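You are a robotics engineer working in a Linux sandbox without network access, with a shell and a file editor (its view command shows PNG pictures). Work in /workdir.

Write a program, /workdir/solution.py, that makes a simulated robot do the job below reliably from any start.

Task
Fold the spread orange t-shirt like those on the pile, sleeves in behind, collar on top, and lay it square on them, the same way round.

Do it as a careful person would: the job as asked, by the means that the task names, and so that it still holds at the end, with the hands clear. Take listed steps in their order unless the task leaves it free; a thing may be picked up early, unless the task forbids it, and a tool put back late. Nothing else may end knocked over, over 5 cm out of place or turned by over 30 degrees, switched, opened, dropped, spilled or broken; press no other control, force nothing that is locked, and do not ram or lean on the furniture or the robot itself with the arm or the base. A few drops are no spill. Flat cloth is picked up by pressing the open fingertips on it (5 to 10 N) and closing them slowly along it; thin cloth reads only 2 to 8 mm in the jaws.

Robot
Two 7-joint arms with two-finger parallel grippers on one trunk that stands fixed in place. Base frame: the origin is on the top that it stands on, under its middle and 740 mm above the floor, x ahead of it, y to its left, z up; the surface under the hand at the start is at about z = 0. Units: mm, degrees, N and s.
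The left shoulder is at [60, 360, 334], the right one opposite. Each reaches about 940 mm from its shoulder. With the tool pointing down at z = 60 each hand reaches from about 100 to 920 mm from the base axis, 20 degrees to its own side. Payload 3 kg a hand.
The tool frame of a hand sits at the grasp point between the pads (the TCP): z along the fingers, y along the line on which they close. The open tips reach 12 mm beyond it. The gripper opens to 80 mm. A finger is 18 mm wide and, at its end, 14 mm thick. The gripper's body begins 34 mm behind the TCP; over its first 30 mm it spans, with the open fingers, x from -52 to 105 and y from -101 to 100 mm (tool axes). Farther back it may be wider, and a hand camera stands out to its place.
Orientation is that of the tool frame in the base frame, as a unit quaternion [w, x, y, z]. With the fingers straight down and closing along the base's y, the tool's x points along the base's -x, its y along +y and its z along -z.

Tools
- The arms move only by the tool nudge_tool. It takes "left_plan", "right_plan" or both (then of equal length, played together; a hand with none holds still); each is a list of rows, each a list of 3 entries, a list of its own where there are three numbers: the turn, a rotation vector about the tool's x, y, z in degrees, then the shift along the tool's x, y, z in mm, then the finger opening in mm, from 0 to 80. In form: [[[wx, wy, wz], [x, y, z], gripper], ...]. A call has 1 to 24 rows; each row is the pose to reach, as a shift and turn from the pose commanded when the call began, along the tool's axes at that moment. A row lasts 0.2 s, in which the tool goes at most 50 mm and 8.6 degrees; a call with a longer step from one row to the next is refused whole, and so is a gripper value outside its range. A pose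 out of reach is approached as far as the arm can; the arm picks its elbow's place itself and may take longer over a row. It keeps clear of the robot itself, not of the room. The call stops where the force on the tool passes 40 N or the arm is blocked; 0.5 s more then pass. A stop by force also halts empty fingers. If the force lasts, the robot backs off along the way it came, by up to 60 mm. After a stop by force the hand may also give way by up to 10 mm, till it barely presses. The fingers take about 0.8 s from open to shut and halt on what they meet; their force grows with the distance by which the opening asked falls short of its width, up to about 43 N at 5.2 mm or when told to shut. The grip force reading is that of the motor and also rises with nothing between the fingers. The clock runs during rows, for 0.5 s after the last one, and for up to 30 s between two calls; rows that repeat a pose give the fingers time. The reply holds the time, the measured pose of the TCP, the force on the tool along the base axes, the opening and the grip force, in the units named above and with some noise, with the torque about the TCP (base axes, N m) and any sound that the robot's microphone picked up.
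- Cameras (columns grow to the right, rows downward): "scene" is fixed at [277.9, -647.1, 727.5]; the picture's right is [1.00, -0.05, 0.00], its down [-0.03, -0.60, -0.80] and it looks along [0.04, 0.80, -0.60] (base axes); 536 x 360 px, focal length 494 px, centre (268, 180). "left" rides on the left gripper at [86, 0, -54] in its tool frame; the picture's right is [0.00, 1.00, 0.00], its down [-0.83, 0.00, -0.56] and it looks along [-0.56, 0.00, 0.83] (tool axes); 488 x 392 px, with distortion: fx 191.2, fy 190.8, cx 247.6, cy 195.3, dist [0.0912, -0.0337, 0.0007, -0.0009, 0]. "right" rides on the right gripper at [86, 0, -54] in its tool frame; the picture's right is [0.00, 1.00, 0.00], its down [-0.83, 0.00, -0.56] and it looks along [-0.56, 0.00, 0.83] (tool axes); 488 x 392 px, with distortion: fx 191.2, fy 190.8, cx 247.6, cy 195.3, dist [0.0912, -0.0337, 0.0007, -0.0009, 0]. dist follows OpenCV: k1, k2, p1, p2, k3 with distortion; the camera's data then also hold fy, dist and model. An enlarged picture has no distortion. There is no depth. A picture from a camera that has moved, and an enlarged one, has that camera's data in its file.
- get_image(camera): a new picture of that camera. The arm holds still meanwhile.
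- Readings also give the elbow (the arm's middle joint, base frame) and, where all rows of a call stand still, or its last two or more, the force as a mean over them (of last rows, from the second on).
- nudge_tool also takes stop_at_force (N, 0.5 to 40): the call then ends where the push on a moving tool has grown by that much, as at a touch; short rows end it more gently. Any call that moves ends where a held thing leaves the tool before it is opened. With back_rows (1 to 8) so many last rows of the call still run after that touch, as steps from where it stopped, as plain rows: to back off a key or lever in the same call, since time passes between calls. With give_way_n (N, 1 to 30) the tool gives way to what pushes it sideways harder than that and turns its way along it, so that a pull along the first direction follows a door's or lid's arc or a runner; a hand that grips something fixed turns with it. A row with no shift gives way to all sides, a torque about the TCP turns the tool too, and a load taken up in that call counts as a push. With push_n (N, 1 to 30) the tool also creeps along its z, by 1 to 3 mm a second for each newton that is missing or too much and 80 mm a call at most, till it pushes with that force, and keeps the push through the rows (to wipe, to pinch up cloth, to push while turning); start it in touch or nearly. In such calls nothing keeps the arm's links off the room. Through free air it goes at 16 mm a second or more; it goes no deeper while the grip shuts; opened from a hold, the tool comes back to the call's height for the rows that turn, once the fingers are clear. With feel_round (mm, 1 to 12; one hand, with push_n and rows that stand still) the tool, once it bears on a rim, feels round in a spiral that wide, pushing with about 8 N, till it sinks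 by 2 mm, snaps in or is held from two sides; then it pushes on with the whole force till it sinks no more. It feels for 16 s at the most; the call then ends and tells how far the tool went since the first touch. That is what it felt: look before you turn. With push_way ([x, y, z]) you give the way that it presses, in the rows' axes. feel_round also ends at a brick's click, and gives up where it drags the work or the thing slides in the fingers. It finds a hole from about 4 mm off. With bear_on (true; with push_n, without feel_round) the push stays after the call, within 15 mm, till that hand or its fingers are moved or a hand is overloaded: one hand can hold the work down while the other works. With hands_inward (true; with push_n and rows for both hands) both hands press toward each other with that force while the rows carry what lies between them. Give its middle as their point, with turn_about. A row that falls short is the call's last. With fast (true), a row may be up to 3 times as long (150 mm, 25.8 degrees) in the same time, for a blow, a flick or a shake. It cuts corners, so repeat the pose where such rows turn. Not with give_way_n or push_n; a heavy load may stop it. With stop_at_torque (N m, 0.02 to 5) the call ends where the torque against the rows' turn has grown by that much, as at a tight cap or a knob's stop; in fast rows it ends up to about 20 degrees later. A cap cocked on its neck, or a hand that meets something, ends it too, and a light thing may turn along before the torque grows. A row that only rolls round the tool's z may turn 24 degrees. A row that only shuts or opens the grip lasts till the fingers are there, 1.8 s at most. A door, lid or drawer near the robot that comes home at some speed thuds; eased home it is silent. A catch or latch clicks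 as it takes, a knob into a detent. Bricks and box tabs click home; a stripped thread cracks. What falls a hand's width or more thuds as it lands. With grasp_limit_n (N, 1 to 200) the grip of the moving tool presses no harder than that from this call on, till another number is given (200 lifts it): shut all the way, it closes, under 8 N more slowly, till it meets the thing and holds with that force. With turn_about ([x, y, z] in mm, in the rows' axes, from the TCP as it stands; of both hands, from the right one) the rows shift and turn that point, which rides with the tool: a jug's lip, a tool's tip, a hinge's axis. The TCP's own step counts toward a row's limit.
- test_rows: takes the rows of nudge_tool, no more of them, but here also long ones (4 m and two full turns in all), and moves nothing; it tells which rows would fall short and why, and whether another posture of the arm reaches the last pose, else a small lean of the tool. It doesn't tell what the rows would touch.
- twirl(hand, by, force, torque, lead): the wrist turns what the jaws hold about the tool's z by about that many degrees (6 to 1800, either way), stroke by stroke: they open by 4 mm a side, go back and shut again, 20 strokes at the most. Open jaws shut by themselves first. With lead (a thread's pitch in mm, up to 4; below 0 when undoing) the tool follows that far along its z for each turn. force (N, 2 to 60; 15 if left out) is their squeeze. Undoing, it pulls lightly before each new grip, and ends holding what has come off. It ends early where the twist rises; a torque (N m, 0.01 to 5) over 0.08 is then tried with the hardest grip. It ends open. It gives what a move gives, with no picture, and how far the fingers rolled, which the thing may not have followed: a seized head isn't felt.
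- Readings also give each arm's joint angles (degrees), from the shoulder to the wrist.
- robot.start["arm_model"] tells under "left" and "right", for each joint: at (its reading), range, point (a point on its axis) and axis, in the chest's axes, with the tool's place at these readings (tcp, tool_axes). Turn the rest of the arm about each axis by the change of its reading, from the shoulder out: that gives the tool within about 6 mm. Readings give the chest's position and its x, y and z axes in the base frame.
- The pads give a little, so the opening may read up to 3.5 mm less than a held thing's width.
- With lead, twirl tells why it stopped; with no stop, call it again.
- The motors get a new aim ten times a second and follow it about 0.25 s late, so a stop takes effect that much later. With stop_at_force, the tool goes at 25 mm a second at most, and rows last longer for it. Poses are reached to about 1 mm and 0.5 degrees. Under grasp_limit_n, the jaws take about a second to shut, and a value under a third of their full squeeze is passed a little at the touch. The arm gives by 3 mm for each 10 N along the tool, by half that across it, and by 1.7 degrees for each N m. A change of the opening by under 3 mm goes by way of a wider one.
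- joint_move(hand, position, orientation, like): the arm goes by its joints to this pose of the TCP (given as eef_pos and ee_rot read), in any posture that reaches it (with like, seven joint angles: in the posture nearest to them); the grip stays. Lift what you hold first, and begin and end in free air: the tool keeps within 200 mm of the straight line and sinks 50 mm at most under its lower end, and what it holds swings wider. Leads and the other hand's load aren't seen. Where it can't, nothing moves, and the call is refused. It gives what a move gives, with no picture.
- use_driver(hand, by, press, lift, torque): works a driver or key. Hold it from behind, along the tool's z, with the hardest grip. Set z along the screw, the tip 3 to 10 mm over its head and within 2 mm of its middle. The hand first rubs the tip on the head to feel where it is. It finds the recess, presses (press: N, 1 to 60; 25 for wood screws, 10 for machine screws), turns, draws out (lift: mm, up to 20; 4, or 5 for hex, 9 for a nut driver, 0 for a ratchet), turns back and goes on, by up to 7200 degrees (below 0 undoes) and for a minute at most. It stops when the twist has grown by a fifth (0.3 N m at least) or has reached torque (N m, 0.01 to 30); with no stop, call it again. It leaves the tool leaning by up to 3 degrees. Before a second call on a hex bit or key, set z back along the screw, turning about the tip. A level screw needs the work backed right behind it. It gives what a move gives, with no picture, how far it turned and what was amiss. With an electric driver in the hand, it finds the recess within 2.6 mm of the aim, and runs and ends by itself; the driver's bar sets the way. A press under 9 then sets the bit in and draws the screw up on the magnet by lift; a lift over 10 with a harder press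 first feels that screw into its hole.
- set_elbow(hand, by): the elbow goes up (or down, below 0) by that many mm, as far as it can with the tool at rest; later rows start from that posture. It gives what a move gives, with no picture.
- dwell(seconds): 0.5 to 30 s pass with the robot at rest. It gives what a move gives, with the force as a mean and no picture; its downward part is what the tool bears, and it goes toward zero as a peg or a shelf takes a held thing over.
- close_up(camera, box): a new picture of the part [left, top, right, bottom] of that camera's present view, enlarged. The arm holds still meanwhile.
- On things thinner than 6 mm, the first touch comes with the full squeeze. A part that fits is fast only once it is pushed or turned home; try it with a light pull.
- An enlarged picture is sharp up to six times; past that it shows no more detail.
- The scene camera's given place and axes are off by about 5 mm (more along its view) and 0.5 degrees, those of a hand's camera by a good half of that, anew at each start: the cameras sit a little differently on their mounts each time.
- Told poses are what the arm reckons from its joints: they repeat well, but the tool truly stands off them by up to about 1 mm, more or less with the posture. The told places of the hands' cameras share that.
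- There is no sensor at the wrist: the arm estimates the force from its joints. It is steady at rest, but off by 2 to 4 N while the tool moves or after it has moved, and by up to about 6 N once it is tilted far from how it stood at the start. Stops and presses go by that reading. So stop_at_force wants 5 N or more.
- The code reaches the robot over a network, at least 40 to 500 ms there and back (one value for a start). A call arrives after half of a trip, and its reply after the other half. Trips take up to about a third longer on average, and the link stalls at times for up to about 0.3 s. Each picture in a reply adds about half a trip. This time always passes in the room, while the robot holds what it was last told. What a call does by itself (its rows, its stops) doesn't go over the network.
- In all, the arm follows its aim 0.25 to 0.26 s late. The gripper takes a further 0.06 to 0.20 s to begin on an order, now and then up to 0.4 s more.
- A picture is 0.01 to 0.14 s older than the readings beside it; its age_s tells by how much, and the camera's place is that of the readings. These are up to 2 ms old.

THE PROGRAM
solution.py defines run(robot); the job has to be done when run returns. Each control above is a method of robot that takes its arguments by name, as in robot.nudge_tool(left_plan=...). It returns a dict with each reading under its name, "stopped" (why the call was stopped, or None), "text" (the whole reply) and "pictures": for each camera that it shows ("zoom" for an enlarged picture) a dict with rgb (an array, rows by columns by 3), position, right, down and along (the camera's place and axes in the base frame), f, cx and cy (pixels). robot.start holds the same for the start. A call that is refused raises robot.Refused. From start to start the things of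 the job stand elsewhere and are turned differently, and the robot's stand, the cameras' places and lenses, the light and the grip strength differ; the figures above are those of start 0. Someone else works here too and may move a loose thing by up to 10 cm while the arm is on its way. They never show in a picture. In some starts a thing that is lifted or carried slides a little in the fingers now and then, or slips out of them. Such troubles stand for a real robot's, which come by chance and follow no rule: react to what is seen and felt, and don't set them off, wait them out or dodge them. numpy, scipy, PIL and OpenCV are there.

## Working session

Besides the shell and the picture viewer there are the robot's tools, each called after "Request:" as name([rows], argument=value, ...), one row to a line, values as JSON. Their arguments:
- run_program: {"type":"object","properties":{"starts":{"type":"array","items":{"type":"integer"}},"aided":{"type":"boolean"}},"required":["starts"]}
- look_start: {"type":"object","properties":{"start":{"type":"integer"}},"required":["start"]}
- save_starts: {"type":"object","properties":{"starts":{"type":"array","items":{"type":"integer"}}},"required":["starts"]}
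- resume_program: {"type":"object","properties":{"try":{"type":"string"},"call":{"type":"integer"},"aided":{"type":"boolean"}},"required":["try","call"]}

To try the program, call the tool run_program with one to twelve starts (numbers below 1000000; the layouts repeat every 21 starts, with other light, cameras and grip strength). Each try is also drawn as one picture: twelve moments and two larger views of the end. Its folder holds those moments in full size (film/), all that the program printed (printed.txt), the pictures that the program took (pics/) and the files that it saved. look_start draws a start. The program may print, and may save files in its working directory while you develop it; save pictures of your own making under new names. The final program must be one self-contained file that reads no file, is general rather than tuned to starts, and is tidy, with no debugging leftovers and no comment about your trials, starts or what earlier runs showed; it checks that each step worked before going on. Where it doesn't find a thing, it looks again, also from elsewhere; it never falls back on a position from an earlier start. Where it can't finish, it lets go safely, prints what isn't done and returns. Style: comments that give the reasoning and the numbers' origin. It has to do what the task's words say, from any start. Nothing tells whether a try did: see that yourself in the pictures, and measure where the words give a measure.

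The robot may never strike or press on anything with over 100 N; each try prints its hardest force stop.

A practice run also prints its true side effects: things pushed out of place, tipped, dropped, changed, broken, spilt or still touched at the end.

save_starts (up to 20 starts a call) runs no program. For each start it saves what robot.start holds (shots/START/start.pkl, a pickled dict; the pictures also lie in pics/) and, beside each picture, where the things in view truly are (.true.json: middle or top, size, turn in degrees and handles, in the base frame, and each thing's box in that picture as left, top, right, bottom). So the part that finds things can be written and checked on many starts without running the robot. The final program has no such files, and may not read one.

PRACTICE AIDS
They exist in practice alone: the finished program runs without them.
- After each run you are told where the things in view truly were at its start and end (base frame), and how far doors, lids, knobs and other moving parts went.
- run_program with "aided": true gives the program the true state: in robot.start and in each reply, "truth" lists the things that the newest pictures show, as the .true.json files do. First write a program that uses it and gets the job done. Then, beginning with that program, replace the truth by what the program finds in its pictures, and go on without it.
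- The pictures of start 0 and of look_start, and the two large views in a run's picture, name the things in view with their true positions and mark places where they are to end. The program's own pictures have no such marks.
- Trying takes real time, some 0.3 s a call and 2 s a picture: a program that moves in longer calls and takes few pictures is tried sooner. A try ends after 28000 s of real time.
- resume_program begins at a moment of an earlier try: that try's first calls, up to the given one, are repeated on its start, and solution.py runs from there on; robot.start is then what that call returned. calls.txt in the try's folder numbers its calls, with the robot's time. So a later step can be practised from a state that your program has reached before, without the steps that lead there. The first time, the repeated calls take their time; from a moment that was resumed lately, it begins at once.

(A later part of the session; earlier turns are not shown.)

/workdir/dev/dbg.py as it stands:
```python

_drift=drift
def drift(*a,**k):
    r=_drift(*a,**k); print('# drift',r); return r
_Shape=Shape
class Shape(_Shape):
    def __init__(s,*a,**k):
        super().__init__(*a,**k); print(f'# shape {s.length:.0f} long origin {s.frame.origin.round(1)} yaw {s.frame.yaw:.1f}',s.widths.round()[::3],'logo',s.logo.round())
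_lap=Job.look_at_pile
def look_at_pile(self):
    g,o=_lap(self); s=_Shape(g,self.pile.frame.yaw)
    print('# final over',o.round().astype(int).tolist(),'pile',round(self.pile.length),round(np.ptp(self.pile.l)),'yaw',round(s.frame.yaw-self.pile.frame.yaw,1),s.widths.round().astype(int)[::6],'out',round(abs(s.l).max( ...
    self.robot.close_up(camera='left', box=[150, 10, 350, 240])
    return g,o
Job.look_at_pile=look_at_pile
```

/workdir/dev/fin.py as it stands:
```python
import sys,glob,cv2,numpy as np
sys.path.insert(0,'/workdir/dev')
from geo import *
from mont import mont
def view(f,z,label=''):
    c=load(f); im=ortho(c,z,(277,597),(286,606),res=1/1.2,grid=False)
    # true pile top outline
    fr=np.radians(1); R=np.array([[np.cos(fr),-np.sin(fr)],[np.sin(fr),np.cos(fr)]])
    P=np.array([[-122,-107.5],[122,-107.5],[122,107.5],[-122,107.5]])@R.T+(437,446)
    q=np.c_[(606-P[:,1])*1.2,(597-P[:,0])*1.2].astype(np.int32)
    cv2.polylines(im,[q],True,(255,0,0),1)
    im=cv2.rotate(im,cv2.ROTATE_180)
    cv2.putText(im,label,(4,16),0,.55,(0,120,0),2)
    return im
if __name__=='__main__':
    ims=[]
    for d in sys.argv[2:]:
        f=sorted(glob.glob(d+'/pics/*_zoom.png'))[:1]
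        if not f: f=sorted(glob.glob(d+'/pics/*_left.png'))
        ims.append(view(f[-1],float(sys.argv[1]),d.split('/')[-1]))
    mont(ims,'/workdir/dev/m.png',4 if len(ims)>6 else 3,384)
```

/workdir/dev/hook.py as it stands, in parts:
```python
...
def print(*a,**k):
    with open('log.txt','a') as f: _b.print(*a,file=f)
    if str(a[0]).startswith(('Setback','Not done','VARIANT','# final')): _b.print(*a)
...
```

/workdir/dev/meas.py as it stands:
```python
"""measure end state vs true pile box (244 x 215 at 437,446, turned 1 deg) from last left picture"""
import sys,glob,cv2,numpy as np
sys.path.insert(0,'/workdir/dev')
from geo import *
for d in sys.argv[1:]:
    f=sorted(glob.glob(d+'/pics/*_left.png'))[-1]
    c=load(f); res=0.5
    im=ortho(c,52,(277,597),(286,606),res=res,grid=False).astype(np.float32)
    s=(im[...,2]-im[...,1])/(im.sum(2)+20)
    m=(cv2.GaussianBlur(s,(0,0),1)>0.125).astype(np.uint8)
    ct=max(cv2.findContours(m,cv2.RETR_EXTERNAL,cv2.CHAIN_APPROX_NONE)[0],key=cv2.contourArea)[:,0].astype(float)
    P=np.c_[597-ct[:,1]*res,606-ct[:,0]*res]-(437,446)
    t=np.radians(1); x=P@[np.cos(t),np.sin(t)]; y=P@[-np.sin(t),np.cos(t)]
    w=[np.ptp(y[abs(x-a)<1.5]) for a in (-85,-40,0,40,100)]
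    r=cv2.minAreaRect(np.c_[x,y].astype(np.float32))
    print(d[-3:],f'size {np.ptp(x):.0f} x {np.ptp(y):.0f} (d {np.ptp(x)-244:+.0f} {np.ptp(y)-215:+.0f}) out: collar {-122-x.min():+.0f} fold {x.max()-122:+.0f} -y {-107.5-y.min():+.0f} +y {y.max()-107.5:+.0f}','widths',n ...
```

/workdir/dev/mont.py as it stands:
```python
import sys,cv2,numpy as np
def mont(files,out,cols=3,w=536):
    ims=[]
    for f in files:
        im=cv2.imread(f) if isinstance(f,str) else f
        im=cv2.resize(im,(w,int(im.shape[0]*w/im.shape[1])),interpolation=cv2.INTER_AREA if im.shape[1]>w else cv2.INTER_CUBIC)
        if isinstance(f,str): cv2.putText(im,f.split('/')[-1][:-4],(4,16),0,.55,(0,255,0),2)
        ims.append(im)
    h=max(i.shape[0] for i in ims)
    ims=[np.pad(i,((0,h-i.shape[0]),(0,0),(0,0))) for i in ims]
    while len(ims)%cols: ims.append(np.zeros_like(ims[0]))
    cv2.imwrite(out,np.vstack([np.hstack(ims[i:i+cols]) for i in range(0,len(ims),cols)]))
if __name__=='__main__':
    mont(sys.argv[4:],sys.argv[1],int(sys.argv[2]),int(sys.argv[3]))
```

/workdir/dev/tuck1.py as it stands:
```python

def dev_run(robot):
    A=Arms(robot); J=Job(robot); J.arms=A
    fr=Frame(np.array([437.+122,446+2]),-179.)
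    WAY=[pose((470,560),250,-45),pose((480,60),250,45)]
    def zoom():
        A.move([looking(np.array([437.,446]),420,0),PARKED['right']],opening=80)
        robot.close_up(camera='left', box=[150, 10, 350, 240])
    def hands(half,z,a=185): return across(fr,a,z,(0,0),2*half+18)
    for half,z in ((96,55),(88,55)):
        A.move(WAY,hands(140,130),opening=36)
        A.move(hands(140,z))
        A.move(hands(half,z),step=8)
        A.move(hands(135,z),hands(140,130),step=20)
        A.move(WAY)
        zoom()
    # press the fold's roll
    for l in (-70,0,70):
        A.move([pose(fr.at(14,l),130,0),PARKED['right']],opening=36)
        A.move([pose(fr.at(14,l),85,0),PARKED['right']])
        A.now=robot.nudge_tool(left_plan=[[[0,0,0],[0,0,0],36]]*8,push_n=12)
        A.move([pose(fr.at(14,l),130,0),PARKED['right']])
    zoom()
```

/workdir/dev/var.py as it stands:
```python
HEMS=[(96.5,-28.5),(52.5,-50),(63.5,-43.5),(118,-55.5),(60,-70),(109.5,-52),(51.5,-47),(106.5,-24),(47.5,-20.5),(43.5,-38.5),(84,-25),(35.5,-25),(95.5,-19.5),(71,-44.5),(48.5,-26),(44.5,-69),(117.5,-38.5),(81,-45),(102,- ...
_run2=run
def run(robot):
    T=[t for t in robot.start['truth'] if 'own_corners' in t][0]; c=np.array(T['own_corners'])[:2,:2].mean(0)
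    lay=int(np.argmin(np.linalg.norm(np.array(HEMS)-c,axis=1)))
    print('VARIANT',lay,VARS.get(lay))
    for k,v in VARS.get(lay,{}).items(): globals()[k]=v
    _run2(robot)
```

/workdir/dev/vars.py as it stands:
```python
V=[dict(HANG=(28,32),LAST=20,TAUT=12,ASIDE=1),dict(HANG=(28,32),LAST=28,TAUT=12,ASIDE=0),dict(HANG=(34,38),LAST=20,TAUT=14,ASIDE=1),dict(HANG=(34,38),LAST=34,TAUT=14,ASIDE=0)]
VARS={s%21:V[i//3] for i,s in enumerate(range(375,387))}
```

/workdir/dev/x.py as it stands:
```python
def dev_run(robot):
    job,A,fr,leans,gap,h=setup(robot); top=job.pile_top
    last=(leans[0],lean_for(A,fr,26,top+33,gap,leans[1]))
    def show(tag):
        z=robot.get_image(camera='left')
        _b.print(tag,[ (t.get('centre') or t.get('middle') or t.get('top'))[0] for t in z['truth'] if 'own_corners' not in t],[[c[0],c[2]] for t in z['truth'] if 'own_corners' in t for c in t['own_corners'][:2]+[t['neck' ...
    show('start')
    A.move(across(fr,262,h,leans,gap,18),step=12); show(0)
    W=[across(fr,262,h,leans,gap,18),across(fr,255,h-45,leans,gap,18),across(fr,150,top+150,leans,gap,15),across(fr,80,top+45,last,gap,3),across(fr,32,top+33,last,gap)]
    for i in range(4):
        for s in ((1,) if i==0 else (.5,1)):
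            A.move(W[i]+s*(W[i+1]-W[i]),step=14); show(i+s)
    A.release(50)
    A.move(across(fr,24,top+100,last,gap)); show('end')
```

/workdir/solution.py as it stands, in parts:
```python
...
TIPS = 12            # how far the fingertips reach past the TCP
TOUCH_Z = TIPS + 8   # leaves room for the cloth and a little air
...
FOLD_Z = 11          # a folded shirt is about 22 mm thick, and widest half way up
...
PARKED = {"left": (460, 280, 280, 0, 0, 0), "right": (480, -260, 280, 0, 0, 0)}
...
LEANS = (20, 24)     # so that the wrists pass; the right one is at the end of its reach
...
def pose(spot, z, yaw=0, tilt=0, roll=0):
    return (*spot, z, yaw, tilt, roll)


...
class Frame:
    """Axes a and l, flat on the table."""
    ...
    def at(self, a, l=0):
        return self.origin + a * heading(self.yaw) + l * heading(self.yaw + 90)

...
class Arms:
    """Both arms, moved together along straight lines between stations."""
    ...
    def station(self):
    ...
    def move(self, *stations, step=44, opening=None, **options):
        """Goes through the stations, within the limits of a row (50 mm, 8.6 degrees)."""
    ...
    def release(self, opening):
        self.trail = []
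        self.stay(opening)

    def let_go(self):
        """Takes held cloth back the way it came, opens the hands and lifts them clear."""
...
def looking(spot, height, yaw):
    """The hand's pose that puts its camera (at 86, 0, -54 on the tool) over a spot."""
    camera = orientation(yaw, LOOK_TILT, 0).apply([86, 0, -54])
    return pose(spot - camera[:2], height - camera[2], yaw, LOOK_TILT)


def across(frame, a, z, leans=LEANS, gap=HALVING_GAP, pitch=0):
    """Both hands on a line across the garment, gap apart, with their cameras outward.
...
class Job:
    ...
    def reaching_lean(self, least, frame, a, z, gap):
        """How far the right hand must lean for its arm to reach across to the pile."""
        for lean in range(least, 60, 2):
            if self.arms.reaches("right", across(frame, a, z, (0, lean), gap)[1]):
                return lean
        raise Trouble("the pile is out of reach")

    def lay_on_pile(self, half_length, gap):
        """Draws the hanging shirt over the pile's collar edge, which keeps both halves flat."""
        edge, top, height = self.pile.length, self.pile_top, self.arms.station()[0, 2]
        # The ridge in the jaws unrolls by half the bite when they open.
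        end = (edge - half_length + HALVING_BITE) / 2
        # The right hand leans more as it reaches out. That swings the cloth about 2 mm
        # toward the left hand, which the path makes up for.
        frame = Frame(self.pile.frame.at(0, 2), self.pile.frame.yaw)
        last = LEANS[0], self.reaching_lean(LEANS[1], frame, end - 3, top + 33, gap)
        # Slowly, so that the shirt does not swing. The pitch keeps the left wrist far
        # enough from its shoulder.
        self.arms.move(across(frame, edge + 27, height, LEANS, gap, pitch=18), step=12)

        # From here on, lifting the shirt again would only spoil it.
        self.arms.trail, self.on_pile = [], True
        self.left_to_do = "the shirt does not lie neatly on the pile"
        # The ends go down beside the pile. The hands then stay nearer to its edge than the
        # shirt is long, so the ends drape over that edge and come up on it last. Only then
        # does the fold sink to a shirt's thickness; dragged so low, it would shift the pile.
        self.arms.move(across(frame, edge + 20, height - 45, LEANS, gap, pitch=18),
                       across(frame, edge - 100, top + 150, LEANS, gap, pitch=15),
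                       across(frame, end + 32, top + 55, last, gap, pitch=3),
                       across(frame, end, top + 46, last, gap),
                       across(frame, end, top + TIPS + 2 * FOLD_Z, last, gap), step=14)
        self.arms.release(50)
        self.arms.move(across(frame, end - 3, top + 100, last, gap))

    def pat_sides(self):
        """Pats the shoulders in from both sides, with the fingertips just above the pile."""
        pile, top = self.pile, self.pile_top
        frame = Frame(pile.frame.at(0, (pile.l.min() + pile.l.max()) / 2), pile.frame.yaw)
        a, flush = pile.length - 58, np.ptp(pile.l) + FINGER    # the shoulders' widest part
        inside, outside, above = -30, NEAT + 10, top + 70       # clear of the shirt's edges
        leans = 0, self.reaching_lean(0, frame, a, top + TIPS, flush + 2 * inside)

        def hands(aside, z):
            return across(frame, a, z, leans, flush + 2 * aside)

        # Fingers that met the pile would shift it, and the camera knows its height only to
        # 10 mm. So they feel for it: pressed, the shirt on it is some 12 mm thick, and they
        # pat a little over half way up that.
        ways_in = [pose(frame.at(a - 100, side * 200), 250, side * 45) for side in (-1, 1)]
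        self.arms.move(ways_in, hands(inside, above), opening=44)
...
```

View /workdir/dev/m.png

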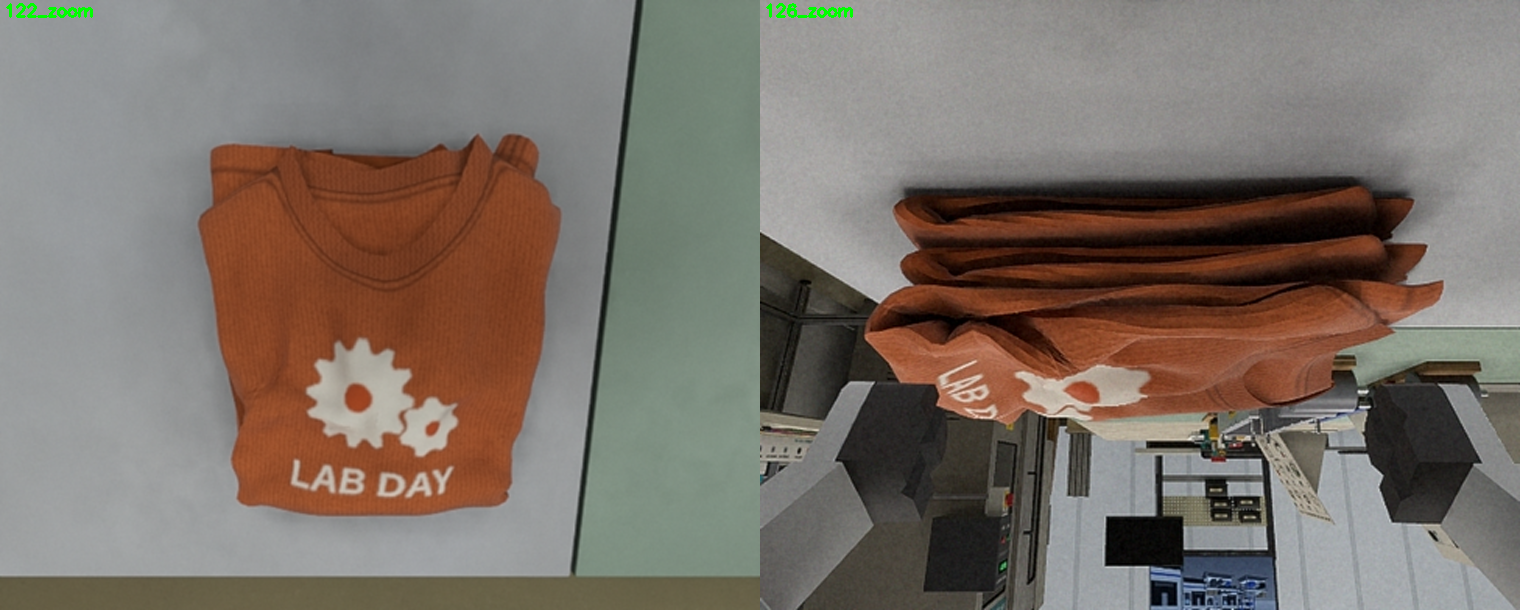

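```bash
cd /workdir && grep -n -i "flatten\|smooth\|press" dev/e[5-9].py dev/t[1-4].py dev/tuck1.py dev/var.py dev/vars.py dev/x.py dev/lay*.py | cut -c1-170 | head -50; ls -lt dev | head -30; ls runs | cut -d_ -f1 | uniq -c | tr '\n' ' '
```

```text
dev/e5.py:6:    b.still(HANDS,[g]*3,push_n=7,tag='press')
dev/e6.py:4:    b.still(['left'],[g]*4,push_n=7,tag='press')
dev/e7.py:6:    b.still(HANDS,[80]*5,push_n=7,tag='press')
dev/e7.py:19:    b.still(HANDS,[g]*5,push_n=7,tag='press')
dev/e8.py:11:    b.still(HANDS,[g]*5,push_n=7,tag='press')
dev/e9.py:6:    b.still(HANDS,[g]*5,push_n=7,tag='press')
dev/t2.py:11:        A.move(across(fr,177,62,(0,0),gap)); A.press(); print('VARIANT',gap,A.station()[:,:3].round(1)); A.rise(15)
dev/t3.py:13:            with suppress(Trouble): A.rise(-6,step=0.75,stop_at_force=5)
dev/tuck1.py:17:    # press the fold's roll
total 9888
-rw-r--r-- 1 agent agent 1158132 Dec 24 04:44 m.png
-rw-r--r-- 1 agent agent    1268 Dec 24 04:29 edges.py
-rw-r--r-- 1 agent agent   36597 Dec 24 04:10 final_v5.py
-rw-r--r-- 1 agent agent    1209 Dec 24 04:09 strips.py
-rw-r--r-- 1 agent agent   36597 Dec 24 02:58 main.py
-rw-r--r-- 1 agent agent     851 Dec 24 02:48 t3.py
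-rw-r--r-- 1 agent agent     518 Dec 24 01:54 t2.py
-rw-r--r-- 1 agent agent    1285 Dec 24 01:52 regress.py
-rw-r--r-- 1 agent agent   35214 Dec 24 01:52 main_v4.py
-rw-r--r-- 1 agent agent  546737 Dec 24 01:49 levels.pkl
-rw-r--r-- 1 agent agent    1287 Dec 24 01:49 levels.py
-rw-r--r-- 1 agent agent     538 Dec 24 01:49 scoreview.py
-rw-r--r-- 1 agent agent    1424 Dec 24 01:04 hook.py
-rw-r--r-- 1 agent agent    1729 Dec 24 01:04 hook_side.py
-rw-r--r-- 1 agent agent     859 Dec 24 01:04 dbg.py
-rw-r--r-- 1 agent agent     954 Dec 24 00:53 tuck1.py
-rw-r--r-- 1 agent agent     321 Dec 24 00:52 seq.py
-rw-r--r-- 1 agent agent    1100 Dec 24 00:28 meas.py
-rw-r--r-- 1 agent agent   32899 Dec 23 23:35 main_v3.py
-rw-r--r-- 1 agent agent    1147 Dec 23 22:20 tab.py
-rw-r--r-- 1 agent agent     233 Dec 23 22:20 vars.py
-rw-r--r-- 1 agent agent   32977 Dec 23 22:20 mainv.py
-rw-r--r-- 1 agent agent     867 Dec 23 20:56 x.py
-rw-r--r-- 1 agent agent   29152 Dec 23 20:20 main_v2.py
-rw-r--r-- 1 agent agent     723 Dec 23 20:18 t4.py
-rw-r--r-- 1 agent agent 1398769 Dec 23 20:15 m2.png
-rw-r--r-- 1 agent agent    1093 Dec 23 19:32 lay2.py
-rw-r--r-- 1 agent agent     913 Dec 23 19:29 fin.py
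-rw-r--r-- 1 agent agent     561 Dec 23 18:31 var.py
      1 002       1 004       1 005       1 006       1 007       1 008       1 009       1 010       1 011       1 012       1 013       2 014       4 015       6 016       4 017      12 018      12 019       1 020       1 021      12 022       1 023      12 024      12 025      12 026      12 027       1 028       1 029      12 030       1 031      12 032       1 033       2 034       3 035      12 036       9 037       1 038       1 039       1 040       1 041 
```

```bash
cd /workdir && cat dev/tuck1.py; grep -h truth runs/028*/log.txt runs/029*/log.txt | cut -c1-80; cat dev/final_v5.py > solution.py; cat >> solution.py <<'E'

def run(robot):
    A=Arms(robot); fr=Frame(np.array([559.,448.]),181)
    def look(tag):
        A.move([looking(np.array([437.,446.]),420,0),PARKED['right']],opening=80)
        l=robot.close_up(camera='left', box=[150, 10, 350, 240]); t=l['truth'][0]; print(tag,t['centre'],t['top_z'],t['corners'],t['own_corners'])
    def hand(a,l,z): return [pose(fr.at(a,l),z,0),PARKED['right']]
    def press():
        for _ in range(2): A.now=robot.nudge_tool(left_plan=[[[0,0,0],[0,0,0],A.opening]]*4,push_n=8)
        print('  pressed',A.now['left_eef_pos'],A.now['left_contact_force'])
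    for a in (20,55):
        for l in (-50,50):
            A.move(hand(a,l,130),hand(a,l,72),opening=60); press(); A.move(hand(a,l,130))
    look('pressed')
    for l in (-55,0,55):
        A.move(hand(150,l,130),hand(150,l,76),opening=40)
        A.move(hand(10,l,76),step=15); A.move(hand(10,l,130))
    look('stroked')
E
```

```text
def dev_run(robot):
    A=Arms(robot); J=Job(robot); J.arms=A
    fr=Frame(np.array([437.+122,446+2]),-179.)
    WAY=[pose((470,560),250,-45),pose((480,60),250,45)]
    def zoom():
        A.move([looking(np.array([437.,446]),420,0),PARKED['right']],opening=80)
        robot.close_up(camera='left', box=[150, 10, 350, 240])
    def hands(half,z,a=185): return across(fr,a,z,(0,0),2*half+18)
    for half,z in ((96,55),(88,55)):
        A.move(WAY,hands(140,130),opening=36)
        A.move(hands(140,z))
        A.move(hands(half,z),step=8)
        A.move(hands(135,z),hands(140,130),step=20)
        A.move(WAY)
        zoom()
    # press the fold's roll
    for l in (-70,0,70):
        A.move([pose(fr.at(14,l),130,0),PARKED['right']],opening=36)
        A.move([pose(fr.at(14,l),85,0),PARKED['right']])
        A.now=robot.nudge_tool(left_plan=[[[0,0,0],[0,0,0],36]]*8,push_n=12)
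        A.move([pose(fr.at(14,l),130,0),PARKED['right']])
    zoom()
[2]   truth left [444.0, 449.0, 53.0] 81.0 [[321.0, 382.0, 51.0], [325.0, 493.0,
[3]   truth left [444.0, 449.0, 53.0] 81.0 [[321.0, 382.0, 51.0], [325.0, 493.0,
[6]   truth right [444.0, 449.0, 53.0] 81.0 [[321.0, 382.0, 51.0], [325.0, 493.0
[8]   truth right [444.0, 449.0, 53.0] 81.0 [[321.0, 382.0, 51.0], [325.0, 493.0
[9]   truth scene [444.0, 449.0, 53.0] 81.0 [[321.0, 382.0, 51.0], [325.0, 493.0
[13]   truth left [444.0, 449.0, 53.0] 81.0 [[321.0, 382.0, 51.0], [325.0, 493.0
[14]   truth left [444.0, 449.0, 53.0] 81.0 [[321.0, 382.0, 51.0], [325.0, 493.0
[17]   truth right [444.0, 449.0, 53.0] 81.0 [[321.0, 382.0, 51.0], [325.0, 493.
[19]   truth right [445.0, 448.0, 53.0] 80.0 [[321.0, 383.0, 52.0], [326.0, 492.
[20]   truth scene [445.0, 448.0, 53.0] 80.0 [[321.0, 384.0, 52.0], [326.0, 492.
[24]   truth left [445.0, 449.0, 53.0] 81.0 [[321.0, 383.0, 52.0], [326.0, 492.0
[25]   truth left [445.0, 449.0, 53.0] 81.0 [[321.0, 383.0, 52.0], [326.0, 492.0
[7]   truth left [445.0, 447.0, 53.0] 81.0 [[323.0, 383.0, 59.0], [326.0, 487.0,
[14]   truth left [447.0, 442.0, 54.0] 81.0 [[327.0, 387.0, 68.0], [327.0, 475.0
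[28]   truth left [448.0, 442.0, 53.0] 78.0 [[327.0, 386.0, 68.0], [328.0, 475.0
```

Request:
resume_program(try="037_start1018", call=93, aided=true)

```text
start 1018: the program ran to its end; ended at 250 s after 29 calls; force stops 0; side effects: none; picture: runs/042_start1018/film.png
truly, at the start (base frame, mm): spread orange t-shirt middle [343.0, -13.0, 2.0], its own corners (two of the hem, then the upper outer ends) [[75.0, 157.0, 2.0], [93.0, -207.0, 3.0], [483.0, -280.0, 3.0], [456.0, 268.0, 3.0]], the middle of its top edge [567.0, -2.0, 2.0], 100% lying open; folded orange t-shirt middle [437.0, 446.0, 31.0], turned 91.0 degrees; folded orange t-shirt middle [440.0, 442.0, 10.0], turned 89.0 degrees
truly, at the end (base frame, mm): spread orange t-shirt middle [527.0, 463.0, 44.0], its own corners (two of the hem, then the upper outer ends) [[334.0, 405.0, 51.0], [342.0, 537.0, 51.0], [474.0, 454.0, 62.0], [549.0, 491.0, 66.0]], the middle of its top edge [516.0, 474.0, 82.0], 34% lying open; folded orange t-shirt middle [437.0, 446.0, 31.0], turned 91.0 degrees; folded orange t-shirt middle [440.0, 442.0, 10.0], turned 89.0 degrees
  pressed [538.9, 496.4, 61.3] [-0.2, 1.3, 5.8]
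  pressed [539.5, 398.4, 61.6] [0.0, 0.3, 2.7]
  pressed [502.7, 498.0, 64.1] [-0.7, 0.2, 6.2]
  pressed [505.4, 397.4, 61.2] [-0.5, -0.1, 6.0]
pressed [453.0, 457.0, 55.0] 79.0 [[556.0, 540.0, 52.0], [326.0, 546.0, 49.0], [326.0, 346.0, 41.0], [557.0, 349.0, 51.0]] [[327.0, 401.0, 46.0], [321.0, 536.0, 51.0], [398.0, 423.0, 47.0], [420.0, 479.0, 65.0]]
stroked [527.0, 463.0, 44.0] 86.0 [[599.0, 553.0, 28.0], [345.0, 548.0, 51.0], [332.0, 351.0, 44.0], [622.0, 359.0, 4.0]] [[334.0, 405.0, 51.0], [342.0, 537.0, 51.0], [474.0, 454.0, 62.0], [549.0, 491.0, 66.0]]
```

```bash
cd /workdir && cp dev/final_v5.py solution.py; python3 dev/mont.py dev/m.png 3 512 runs/041_start1018/pics/122_zoom.png runs/042_start1018/pics/*zoom.png
```

```text
(no output)
```

View /workdir/dev/m.png

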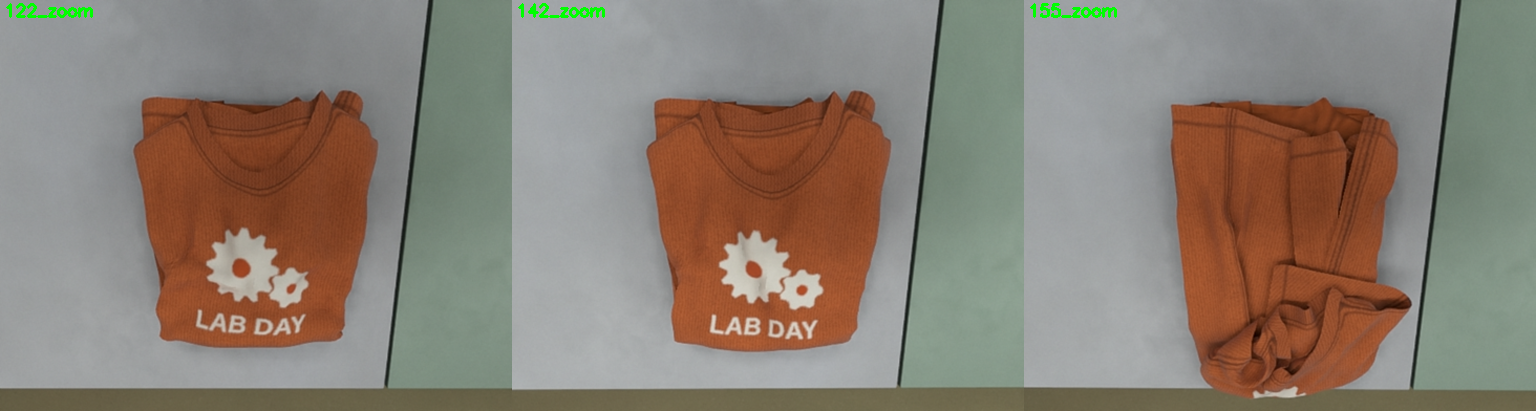

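```bash
cd /workdir && python3 - <<'E'
s=open('dev/final_v5.py').read()
old="""        self.arms.release(50)
        self.arms.move(across(frame, end - 3, top + 100, last, gap))
"""
new="""        self.arms.release(50)
        self.arms.move(across(frame, end - 3, top + 100, last, gap))
        def tell(tag):
            t=[t for t in self.robot.get_image(camera='left')['truth'] if 'own_corners' in t][0]
            print('VARIANT',tag,t['centre'],t['top_z'],np.array(t['corners']).astype(int).tolist())
        tell('laid')
        for a,g,o in ((end-3,gap,20),(end-8,gap+40,20)):
            try:
                ln=LEANS[0], self.reaching_lean(LEANS[1], frame, a, top + TIPS, g)
                self.arms.move(across(frame, a, top + 70, ln, g), opening=o)
                self.arms.move(across(frame, a, top + TOUCH_Z + FOLD_Z, ln, g), step=20)
                self.arms.press()
                z=self.arms.station()[:,2].round()
                self.arms.move(across(frame, a, top + 100, ln, g), step=20)
                tell(f'pressed {a:.0f} {g:.0f} lean {ln[1]} z {z}')
            except Trouble as e:
                print('VARIANT',e); self.arms.let_go()
"""
assert old in s
open('solution.py','w').write(s.replace(old,new)+open('dev/hook.py').read()+open('dev/dbg.py').read())
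E
```

```text
(no output)
```

Request:
run_program(starts=[1018,1100,1101,1102,1103,1104,1105,1106], aided=true)

```text
start 1018: the program ran to its end; ended at 206 s after 112 calls; force stops 0; side effects: none; picture: runs/043_start1018/film.png
truly, at the start (base frame, mm): spread orange t-shirt middle [343.0, -13.0, 2.0], its own corners (two of the hem, then the upper outer ends) [[75.0, 157.0, 2.0], [93.0, -207.0, 3.0], [483.0, -280.0, 3.0], [456.0, 268.0, 3.0]], the middle of its top edge [567.0, -2.0, 2.0], 100% lying open; folded orange t-shirt middle [437.0, 446.0, 31.0], turned 91.0 degrees; folded orange t-shirt middle [440.0, 442.0, 10.0], turned 89.0 degrees
truly, at the end (base frame, mm): spread orange t-shirt middle [447.0, 446.0, 53.0], its own corners (two of the hem, then the upper outer ends) [[316.0, 378.0, 51.0], [319.0, 482.0, 49.0], [392.0, 460.0, 48.0], [413.0, 487.0, 57.0]], the middle of its top edge [332.0, 446.0, 54.0], 28% lying open; folded orange t-shirt middle [440.0, 442.0, 10.0], turned 89.0 degrees
VARIANT laid [446.0, 446.0, 54.0] 77.0 [[551, 547, 63], [321, 539, 41], [326, 337, 44], [555, 350, 63]]
VARIANT pressed 29 126 lean 32 z [64. 66.] [447.0, 446.0, 53.0] 75.0 [[555, 547, 55], [321, 539, 41], [326, 337, 44], [556, 350, 61]]
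VARIANT pressed 24 166 lean 26 z [64. 65.] [447.0, 446.0, 53.0] 72.0 [[557, 547, 50], [321, 539, 42], [326, 337, 44], [558, 349, 57]]
# final over [[9, 7], [6, 8]] pile 234 209 yaw -0.3 [199 205 213 220 222] out 5 logo [-2. -7.] rim 31
# final over [[10, 6], [5, 7]] pile 234 209 yaw -0.6 [199 206 214 215 217] out 4 logo [-3. -7.] rim 31

start 1100: the program ran to its end; ended at 196 s after 114 calls; force stops 0; side effects: none; picture: runs/043_start1100/film.png
truly, at the start (base frame, mm): spread orange t-shirt middle [307.0, -22.0, 2.0], its own corners (two of the hem, then the upper outer ends) [[49.0, 162.0, 2.0], [46.0, -203.0, 3.0], [432.0, -297.0, 3.0], [436.0, 251.0, 3.0]], the middle of its top edge [531.0, -24.0, 2.0], 100% lying open; folded orange t-shirt middle [437.0, 446.0, 31.0], turned 91.0 degrees
truly, at the end (base frame, mm): spread orange t-shirt middle [445.0, 444.0, 52.0], its own corners (two of the hem, then the upper outer ends) [[318.0, 387.0, 46.0], [317.0, 487.0, 51.0], [401.0, 417.0, 46.0], [406.0, 478.0, 54.0]], the middle of its top edge [329.0, 439.0, 50.0], 28% lying open
VARIANT laid [444.0, 444.0, 53.0] 75.0 [[552, 544, 62], [319, 542, 49], [321, 343, 49], [552, 346, 67]]
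VARIANT pressed 29 125 lean 34 z [65. 66.] [445.0, 444.0, 52.0] 74.0 [[554, 544, 56], [319, 542, 49], [321, 343, 49], [556, 347, 62]]
VARIANT pressed 24 165 lean 26 z [65. 66.] [445.0, 443.0, 52.0] 70.0 [[556, 544, 52], [319, 542, 49], [321, 342, 49], [559, 347, 58]]
# final over [[8, 9], [8, 14]] pile 235 209 yaw 0.4 [199 205 217 227 227] out 8 logo [ 1. -4.] rim 28
# final over [[8, 10], [3, 10]] pile 235 209 yaw 0.3 [201 206 217 219 217] out 3 logo [ 1. -3.] rim 28

start 1101: the program ran to its end; ended at 192 s after 111 calls; force stops 0; side effects: none; picture: runs/043_start1101/film.png
truly, at the start (base frame, mm): spread orange t-shirt middle [302.0, -63.0, 2.0], its own corners (two of the hem, then the upper outer ends) [[60.0, 143.0, 2.0], [27.0, -220.0, 3.0], [403.0, -348.0, 3.0], [454.0, 199.0, 3.0]], the middle of its top edge [525.0, -84.0, 2.0], 100% lying open; folded orange t-shirt middle [437.0, 446.0, 31.0], turned 91.0 degrees; folded orange t-shirt middle [440.0, 442.0, 10.0], turned 89.0 degrees
truly, at the end (base frame, mm): spread orange t-shirt middle [447.0, 449.0, 52.0], its own corners (two of the hem, then the upper outer ends) [[315.0, 389.0, 50.0], [317.0, 498.0, 52.0], [409.0, 417.0, 47.0], [399.0, 470.0, 52.0]], the middle of its top edge [332.0, 455.0, 52.0], 29% lying open; folded orange t-shirt middle [437.0, 446.0, 31.0], turned 91.0 degrees; folded orange t-shirt middle [440.0, 442.0, 10.0], turned 89.0 degrees
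VARIANT laid [444.0, 449.0, 53.0] 76.0 [[551, 543, 60], [321, 551, 44], [317, 349, 49], [547, 349, 67]]
VARIANT pressed 30 126 lean 34 z [64. 64.] [445.0, 449.0, 53.0] 73.0 [[557, 543, 50], [322, 551, 44], [318, 348, 49], [550, 351, 65]]
VARIANT pressed 25 166 lean 26 z [65. 64.] [447.0, 449.0, 53.0] 72.0 [[558, 544, 47], [323, 551, 45], [320, 348, 50], [552, 351, 58]]
# final over [[6, 6], [13, 7]] pile 236 211 yaw -0.2 [204 211 218 227 229] out 7 logo [ -2. -12.] rim 23
# final over [[6, 7], [10, 4]] pile 236 211 yaw -0.3 [204 211 219 222 221] out 3 logo [ -1. -11.] rim 23

start 1102: the program ran to its end; ended at 186 s after 118 calls; force stops 0; side effects: none; picture: runs/043_start1102/film.png
truly, at the start (base frame, mm): spread orange t-shirt middle [343.0, -13.0, 2.0], its own corners (two of the hem, then the upper outer ends) [[75.0, 157.0, 2.0], [93.0, -207.0, 3.0], [483.0, -280.0, 3.0], [456.0, 268.0, 3.0]], the middle of its top edge [567.0, -2.0, 2.0], 100% lying open; folded orange t-shirt middle [437.0, 446.0, 31.0], turned 91.0 degrees; folded orange t-shirt middle [440.0, 442.0, 10.0], turned 89.0 degrees
truly, at the end (base frame, mm): spread orange t-shirt middle [448.0, 443.0, 53.0], its own corners (two of the hem, then the upper outer ends) [[315.0, 373.0, 47.0], [323.0, 476.0, 51.0], [396.0, 463.0, 52.0], [413.0, 488.0, 58.0]], the middle of its top edge [331.0, 440.0, 52.0], 28% lying open
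VARIANT laid [448.0, 443.0, 53.0] 76.0 [[559, 545, 56], [321, 532, 41], [323, 335, 49], [553, 346, 65]]
VARIANT pressed 29 126 lean 34 z [65. 65.] [448.0, 443.0, 53.0] 76.0 [[559, 544, 53], [321, 532, 41], [323, 335, 49], [555, 347, 63]]
VARIANT pressed 24 166 lean 26 z [70. 65.] [448.0, 443.0, 53.0] 72.0 [[560, 544, 52], [321, 532, 41], [323, 335, 49], [557, 346, 57]]
# final over [[10, 9], [0, 12]] pile 234 209 yaw 1.6 [198 201 211 217 219] out 5 logo [-2. -4.] rim 36
Setback: the fingers do not bear on the cloth.
# final over [[10, 7], [1, 14]] pile 234 209 yaw 1.3 [200 202 211 215 222] out 7 logo [-2. -3.] rim 36

start 1103: the program ran to its end; ended at 180 s after 109 calls; force stops 0; side effects: none; picture: runs/043_start1103/film.png
truly, at the start (base frame, mm): spread orange t-shirt middle [295.0, -31.0, 2.0], its own corners (two of the hem, then the upper outer ends) [[40.0, 157.0, 2.0], [31.0, -207.0, 3.0], [415.0, -309.0, 3.0], [428.0, 240.0, 3.0]], the middle of its top edge [519.0, -37.0, 2.0], 100% lying open; folded orange t-shirt middle [437.0, 446.0, 31.0], turned 91.0 degrees; folded orange t-shirt middle [440.0, 442.0, 10.0], turned 89.0 degrees
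truly, at the end (base frame, mm): spread orange t-shirt middle [445.0, 445.0, 53.0], its own corners (two of the hem, then the upper outer ends) [[316.0, 377.0, 55.0], [316.0, 498.0, 52.0], [415.0, 418.0, 46.0], [408.0, 483.0, 55.0]], the middle of its top edge [332.0, 453.0, 49.0], 28% lying open; folded orange t-shirt middle [437.0, 446.0, 31.0], turned 91.0 degrees; folded orange t-shirt middle [440.0, 442.0, 10.0], turned 89.0 degrees
VARIANT laid [445.0, 445.0, 54.0] 80.0 [[548, 546, 59], [314, 539, 47], [328, 337, 48], [546, 350, 70]]
VARIANT pressed 30 127 lean 34 z [63. 65.] [445.0, 445.0, 53.0] 76.0 [[552, 544, 53], [313, 539, 47], [328, 337, 48], [549, 352, 65]]
VARIANT pressed 25 167 lean 26 z [64. 66.] [446.0, 445.0, 53.0] 76.0 [[553, 543, 50], [314, 539, 47], [328, 337, 48], [551, 351, 61]]
# final over [[6, 8], [10, 10]] pile 236 210 yaw -0.9 [199 207 214 223 230] out 11 logo [ -1. -12.] rim 26
# final over [[6, 7], [9, 7]] pile 236 210 yaw -0.4 [201 207 215 220 223] out 6 logo [ -0. -13.] rim 26

start 1104: the program ran to its end; ended at 207 s after 116 calls; force stops 0; side effects: none; picture: runs/043_start1104/film.png
truly, at the start (base frame, mm): spread orange t-shirt middle [354.0, 7.0, 2.0], its own corners (two of the hem, then the upper outer ends) [[77.0, 162.0, 2.0], [114.0, -201.0, 3.0], [508.0, -253.0, 3.0], [452.0, 293.0, 3.0]], the middle of its top edge [577.0, 30.0, 2.0], 100% lying open; folded orange t-shirt middle [437.0, 446.0, 31.0], turned 91.0 degrees; folded orange t-shirt middle [440.0, 442.0, 10.0], turned 89.0 degrees
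truly, at the end (base frame, mm): spread orange t-shirt middle [447.0, 447.0, 52.0], its own corners (two of the hem, then the upper outer ends) [[317.0, 385.0, 50.0], [323.0, 488.0, 51.0], [400.0, 423.0, 48.0], [408.0, 482.0, 54.0]], the middle of its top edge [331.0, 445.0, 49.0], 28% lying open; folded orange t-shirt middle [437.0, 446.0, 31.0], turned 91.0 degrees; folded orange t-shirt middle [440.0, 442.0, 10.0], turned 89.0 degrees
VARIANT laid [447.0, 447.0, 53.0] 85.0 [[555, 545, 65], [327, 549, 37], [324, 342, 49], [551, 354, 71]]
VARIANT pressed 28 125 lean 32 z [64. 66.] [447.0, 447.0, 52.0] 81.0 [[556, 545, 57], [327, 549, 37], [324, 342, 49], [553, 356, 66]]
VARIANT pressed 23 165 lean 24 z [63. 64.] [447.0, 447.0, 52.0] 74.0 [[558, 545, 52], [327, 549, 38], [324, 342, 50], [549, 349, 58]]
# final over [[10, 7], [11, 10]] pile 235 210 yaw 0.2 [201 207 218 228 230] out 7 logo [-1. -9.] rim 34
# final over [[11, 7], [8, 6]] pile 235 210 yaw -0.3 [202 209 218 221 219] out 3 logo [-2. -9.] rim 34

start 1105: the program ran to its end; ended at 198 s after 117 calls; force stops 0; side effects: none; picture: runs/043_start1105/film.png
truly, at the start (base frame, mm): spread orange t-shirt middle [327.0, 1.0, 2.0], its own corners (two of the hem, then the upper outer ends) [[39.0, 135.0, 2.0], [103.0, -224.0, 3.0], [499.0, -248.0, 3.0], [404.0, 293.0, 3.0]], the middle of its top edge [548.0, 39.0, 2.0], 100% lying open; folded orange t-shirt middle [437.0, 446.0, 31.0], turned 91.0 degrees; folded orange t-shirt middle [440.0, 442.0, 10.0], turned 89.0 degrees
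truly, at the end (base frame, mm): spread orange t-shirt middle [448.0, 449.0, 53.0], its own corners (two of the hem, then the upper outer ends) [[322.0, 393.0, 49.0], [325.0, 483.0, 54.0], [394.0, 455.0, 48.0], [411.0, 484.0, 56.0]], the middle of its top edge [332.0, 449.0, 55.0], 28% lying open; folded orange t-shirt middle [437.0, 446.0, 31.0], turned 91.0 degrees; folded orange t-shirt middle [440.0, 442.0, 10.0], turned 89.0 degrees
VARIANT laid [448.0, 449.0, 54.0] 77.0 [[553, 544, 63], [321, 538, 49], [325, 357, 42], [554, 349, 65]]
VARIANT pressed 29 125 lean 34 z [66. 66.] [448.0, 449.0, 53.0] 77.0 [[558, 544, 56], [321, 539, 48], [324, 357, 42], [555, 350, 63]]
VARIANT pressed 24 165 lean 26 z [64. 65.] [448.0, 449.0, 53.0] 73.0 [[559, 543, 52], [322, 539, 48], [324, 357, 42], [555, 349, 60]]
# final over [[10, 5], [10, 7]] pile 235 210 yaw -0.1 [200 211 220 226 223] out 4 logo [-3. -8.] rim 32
# final over [[10, 5], [8, 4]] pile 235 210 yaw -0.7 [201 212 219 217 215] out 2 logo [-4. -8.] rim 32

start 1106: the program ran to its end; ended at 195 s after 120 calls; force stops 0; side effects: none; picture: runs/043_start1106/film.png
truly, at the start (base frame, mm): spread orange t-shirt middle [308.0, -31.0, 2.0], its own corners (two of the hem, then the upper outer ends) [[52.0, 156.0, 2.0], [45.0, -208.0, 3.0], [429.0, -308.0, 3.0], [440.0, 241.0, 3.0]], the middle of its top edge [532.0, -35.0, 2.0], 100% lying open; folded orange t-shirt middle [437.0, 446.0, 31.0], turned 91.0 degrees; folded orange t-shirt middle [440.0, 442.0, 10.0], turned 89.0 degrees
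truly, at the end (base frame, mm): spread orange t-shirt middle [452.0, 445.0, 53.0], its own corners (two of the hem, then the upper outer ends) [[325.0, 408.0, 46.0], [324.0, 472.0, 52.0], [400.0, 441.0, 51.0], [408.0, 472.0, 55.0]], the middle of its top edge [338.0, 457.0, 52.0], 28% lying open; folded orange t-shirt middle [437.0, 446.0, 31.0], turned 91.0 degrees; folded orange t-shirt middle [440.0, 443.0, 10.0], turned 89.0 degrees
VARIANT laid [452.0, 445.0, 54.0] 78.0 [[560, 537, 59], [322, 536, 48], [324, 362, 52], [557, 349, 62]]
VARIANT pressed 29 124 lean 34 z [64. 65.] [452.0, 445.0, 54.0] 75.0 [[559, 541, 54], [323, 536, 48], [323, 363, 52], [558, 352, 60]]
VARIANT pressed 24 164 lean 26 z [63. 65.] [452.0, 445.0, 54.0] 74.0 [[559, 541, 51], [323, 536, 49], [323, 362, 52], [560, 351, 55]]
# final over [[12, 0], [5, 8]] pile 233 208 yaw -0.6 [196 203 213 219 218] out 4 logo [-15.  -7.] rim 35
# final over [[12, 0], [4, 6]] pile 233 208 yaw -0.6 [196 203 211 209 216] out 5 logo [-15.  -7.] rim 35
```

```bash
cd /workdir && cp dev/final_v5.py solution.py; for f in runs/043_start*/log.txt; do grep truth $f | tail -1 | cut -c1-50; done
```

```text
[112]   truth left [447.0, 446.0, 53.0] 73.0 [[316
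[114]   truth left [445.0, 444.0, 52.0] 70.0 [[318
[111]   truth left [447.0, 449.0, 52.0] 71.0 [[315
[118]   truth left [448.0, 443.0, 53.0] 72.0 [[315
[109]   truth left [445.0, 445.0, 53.0] 75.0 [[316
[116]   truth left [447.0, 447.0, 52.0] 74.0 [[317
[117]   truth left [448.0, 449.0, 53.0] 73.0 [[322
[120]   truth left [452.0, 445.0, 53.0] 74.0 [[325
```

```bash
cd /workdir && grep -v truth runs/043_start1102/log.txt | tail -32 | sed -E 's/real=[0-9]+//' | cut -c1-210; python3 dev/fin.py 52 runs/043_start*; python3 dev/meas.py runs/043_start*
```

```text
[85] rows=1  t=144.1   | [526, 510, 113] F1.3 w20.1 g0.0 J[-14, 16, -7, 133, 31, 43, -136] | [528, 384, 114] F-0.7 w20.5 g0.0 J[45, 74, 24, 45, 1, 36, -45]
[86] rows=2  t=145.3   | [525, 510, 74] F1.2 w20.1 g0.1 J[-16, 21, -6, 132, 35, 39, -140] | [527, 383, 74] F-0.1 w20.5 g0.1 J[46, 80, 24, 40, 0, 36, -46]
[87] rows=3 P t=146.5   | [525, 508, 70] F1.9 w20.1 g0.3 J[-16, 22, -5, 132, 35, 39, -140] | [527, 387, 67] F2.0 w20.5 g0.1 J[48, 85, 24, 31, 0, 39, -46] right hand out of reach, approached as far as the arm ca
[88] rows=3 P t=147.3   | [526, 507, 69] F3.0 w20.1 g0.0 J[-16, 22, -5, 132, 35, 38, -140] | [527, 387, 66] F2.5 w20.5 g0.1 J[48, 86, 24, 30, 0, 40, -46] right hand out of reach, approached as far as the arm ca
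[89] rows=3 P t=148.1   | [526, 507, 68] F2.5 w20.1 g0.1 J[-16, 22, -5, 132, 35, 38, -140] | [526, 386, 66] F2.3 w20.5 g0.1 J[48, 84, 24, 34, 0, 38, -46] right hand out of reach, approached as far as the arm ca
[90] rows=3 P t=149.1   | [526, 506, 66] F3.7 w20.1 g0.0 J[-16, 22, -5, 132, 36, 38, -140] | [526, 387, 65] F3.8 w20.5 g0.1 J[49, 86, 24, 29, 0, 40, -46] right hand out of reach, approached as far as the arm ca
[91] rows=3 P t=150.2   | [526, 506, 65] F5.5 w20.1 g0.3 J[-16, 23, -5, 132, 36, 38, -140] | [526, 387, 65] F4.8 w20.1 g0.1 J[50, 90, 24, 21, 0, 44, -46] right hand out of reach, approached as far as the arm ca
[92] rows=4  t=151.6   | [526, 509, 141] F1.5 w20.1 g0.2 J[-15, 12, -8, 133, 28, 46, -133] | [526, 385, 139] F0.2 w20.5 g0.1 J[45, 71, 23, 46, 0, 38, -43]
VARIANT pressed 29 126 lean 34 z [65. 65.] [448.0, 443.0, 53.0] 76.0 [[559, 544, 53], [321, 532, 41], [323, 335, 49], [555, 347, 63]]
[96] rows=1  t=153.0   | [530, 529, 113] F2.2 w20.1 g0.1 J[-16, 18, -7, 130, 30, 45, -137] | [534, 363, 114] F-0.3 w20.5 g0.0 J[46, 72, 20, 45, -2, 44, -41]
[97] rows=2  t=154.2   | [531, 530, 75] F3.6 w20.1 g0.0 J[-17, 23, -6, 130, 33, 41, -140] | [532, 364, 75] F0.1 w20.5 g0.0 J[47, 78, 20, 38, -2, 44, -42]
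[98] rows=3 P t=155.4   | [530, 529, 72] F5.1 w20.1 g0.1 J[-17, 23, -6, 130, 34, 40, -140] | [532, 367, 67] F1.4 w20.5 g0.0 J[48, 82, 19, 32, -2, 47, -42]
[99] rows=3 P t=156.3   | [531, 528, 71] F4.2 w20.1 g0.2 J[-17, 23, -6, 130, 34, 40, -140] | [532, 367, 66] F2.9 w20.5 g0.1 J[49, 83, 19, 31, -2, 47, -42] right hand out of reach, approached as far as the arm c
[100] rows=3 P t=157.3   | [530, 528, 70] F4.8 w20.1 g0.0 J[-17, 23, -6, 130, 34, 40, -140] | [532, 366, 65] F5.1 w20.5 g0.1 J[50, 88, 19, 22, -2, 51, -42] right hand out of reach, approached as far as the arm 
[101] rows=4  t=158.8   | [531, 529, 143] F1.5 w20.1 g0.0 J[-16, 14, -8, 131, 28, 47, -134] | [533, 364, 141] F-0.1 w20.5 g0.1 J[46, 70, 18, 45, 0, 47, -40]
VARIANT pressed 24 166 lean 26 z [70. 65.] [448.0, 443.0, 53.0] 72.0 [[560, 544, 52], [321, 532, 41], [323, 335, 49], [557, 346, 57]]
[103] rows=15  t=163.5   | [502, 448, 342] F1.3 w80.2 g0.1 J[-10, -6, 0, 122, -3, 82, -10] | [480, -259, 280] F0.2 w80.2 g0.0 J[28, -16, -14, 144, -5, 52, 17]
# final over [[10, 9], [0, 12]] pile 234 209 yaw 1.6 [198 201 211 217 219] out 5 logo [-2. -4.] rim 36
[107] rows=19  t=169.8   | [378, 529, 114] F2.9 w44.1 g0.0 J[38, -8, -72, 163, -23, 22, -101] | [381, 361, 111] F0.7 w44.1 g0.1 J[59, 64, 13, 51, -13, 66, -20]
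[108] rows=2  t=172.4   | [378, 529, 74] F2.0 w44.1 g0.0 J[74, -21, -114, 158, -57, 23, -77] | [381, 361, 74] F0.9 w44.1 g0.0 J[59, 67, 13, 52, -13, 63, -20]
[109] rows=3 P t=173.7   | [379, 529, 72] F1.0 w44.1 g0.0 J[74, -21, -116, 158, -58, 23, -76] | [381, 362, 66] F2.2 w44.1 g0.1 J[60, 68, 13, 51, -13, 62, -20]
[110] rows=3 P t=174.9   | [379, 529, 68] F3.0 w44.1 g0.0 J[76, -22, -118, 157, -60, 23, -75] | [380, 362, 63] F3.8 w44.1 g0.0 J[60, 68, 13, 50, -13, 62, -20]
[111] rows=3 P t=176.1   | [378, 529, 66] F4.0 w44.1 g0.1 J[77, -22, -118, 157, -60, 23, -74] | [381, 363, 63] F6.4 w44.1 g0.2 J[60, 68, 13, 50, -13, 62, -20]
[112] rows=3 P t=177.3   | [379, 528, 65] F3.9 w44.1 g0.0 J[78, -22, -119, 157, -61, 22, -74] | [381, 362, 63] F6.7 w44.1 g0.0 J[60, 68, 13, 50, -13, 62, -20]
[113] rows=3 P t=178.6   | [378, 529, 63] F4.0 w44.1 g0.0 J[78, -23, -120, 157, -62, 22, -73] | [381, 362, 63] F7.1 w44.1 g0.0 J[60, 68, 13, 50, -13, 62, -20]
Setback: the fingers do not bear on the cloth.
[114] rows=1  t=179.4   | [378, 529, 63] F4.7 w44.1 g0.1 J[78, -23, -120, 157, -62, 22, -73] | [381, 362, 63] F7.1 w44.1 g0.2 J[60, 68, 13, 50, -13, 62, -20]
[115] rows=2  t=180.5   | [378, 529, 122] F1.7 w44.1 g0.1 J[46, -24, -85, 160, -50, 32, -83] | [381, 362, 119] F0.0 w44.1 g0.1 J[59, 63, 13, 52, -13, 66, -20]
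[116] rows=15  t=185.0   | [503, 449, 342] F3.4 w80.2 g0.0 J[40, -10, -47, 122, -9, 82, -4] | [479, -260, 280] F-0.6 w80.2 g0.2 J[24, -17, -10, 144, -4, 52, 17]
# final over [[10, 7], [1, 14]] pile 234 209 yaw 1.3 [200 202 211 215 222] out 7 logo [-2. -3.] rim 36
# shape 252 long origin [566.4 447.5] yaw -177.8 [200. 200. 202. 207. 211. 214. 215. 220. 222.] logo [76.  2.]
The shirt lies folded on the pile.
018 size 251 x 222 (d +7 +7) out: collar -1 fold +8 -y +3 +y +3 widths [217 219 218 210 202] minrect [222. 250.] 89.7
100 size 251 x 221 (d +7 +6) out: collar +1 fold +6 -y +6 +y -0 widths [214 219 219 212 201] minrect [249. 221.] 1.0
101 size 244 x 221 (d +0 +6) out: collar -0 fold +1 -y -1 +y +8 widths [216 219 218 210 200] minrect [221. 243.] 89.0
102 size 256 x 228 (d +12 +13) out: collar +5 fold +7 -y +14 +y -1 widths [228 221 218 210 204] minrect [256. 228.] 0.5
103 size 248 x 224 (d +4 +9) out: collar -1 fold +5 -y +2 +y +7 widths [220 220 216 209 200] minrect [224. 247.] 89.0
104 size 256 x 227 (d +12 +12) out: collar -1 fold +12 -y -0 +y +13 widths [219 225 223 216 206] minrect [255. 228.] 1.0
105 size 251 x 223 (d +7 +8) out: collar -1 fold +8 -y -1 +y +9 widths [210 220 222 217 205] minrect [250. 224.] 0.5
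106 size 250 x 222 (d +6 +7) out: collar -5 fold +11 -y +3 +y +4 widths [203 213 217 212 203] minrect [222. 249.] 87.7
```

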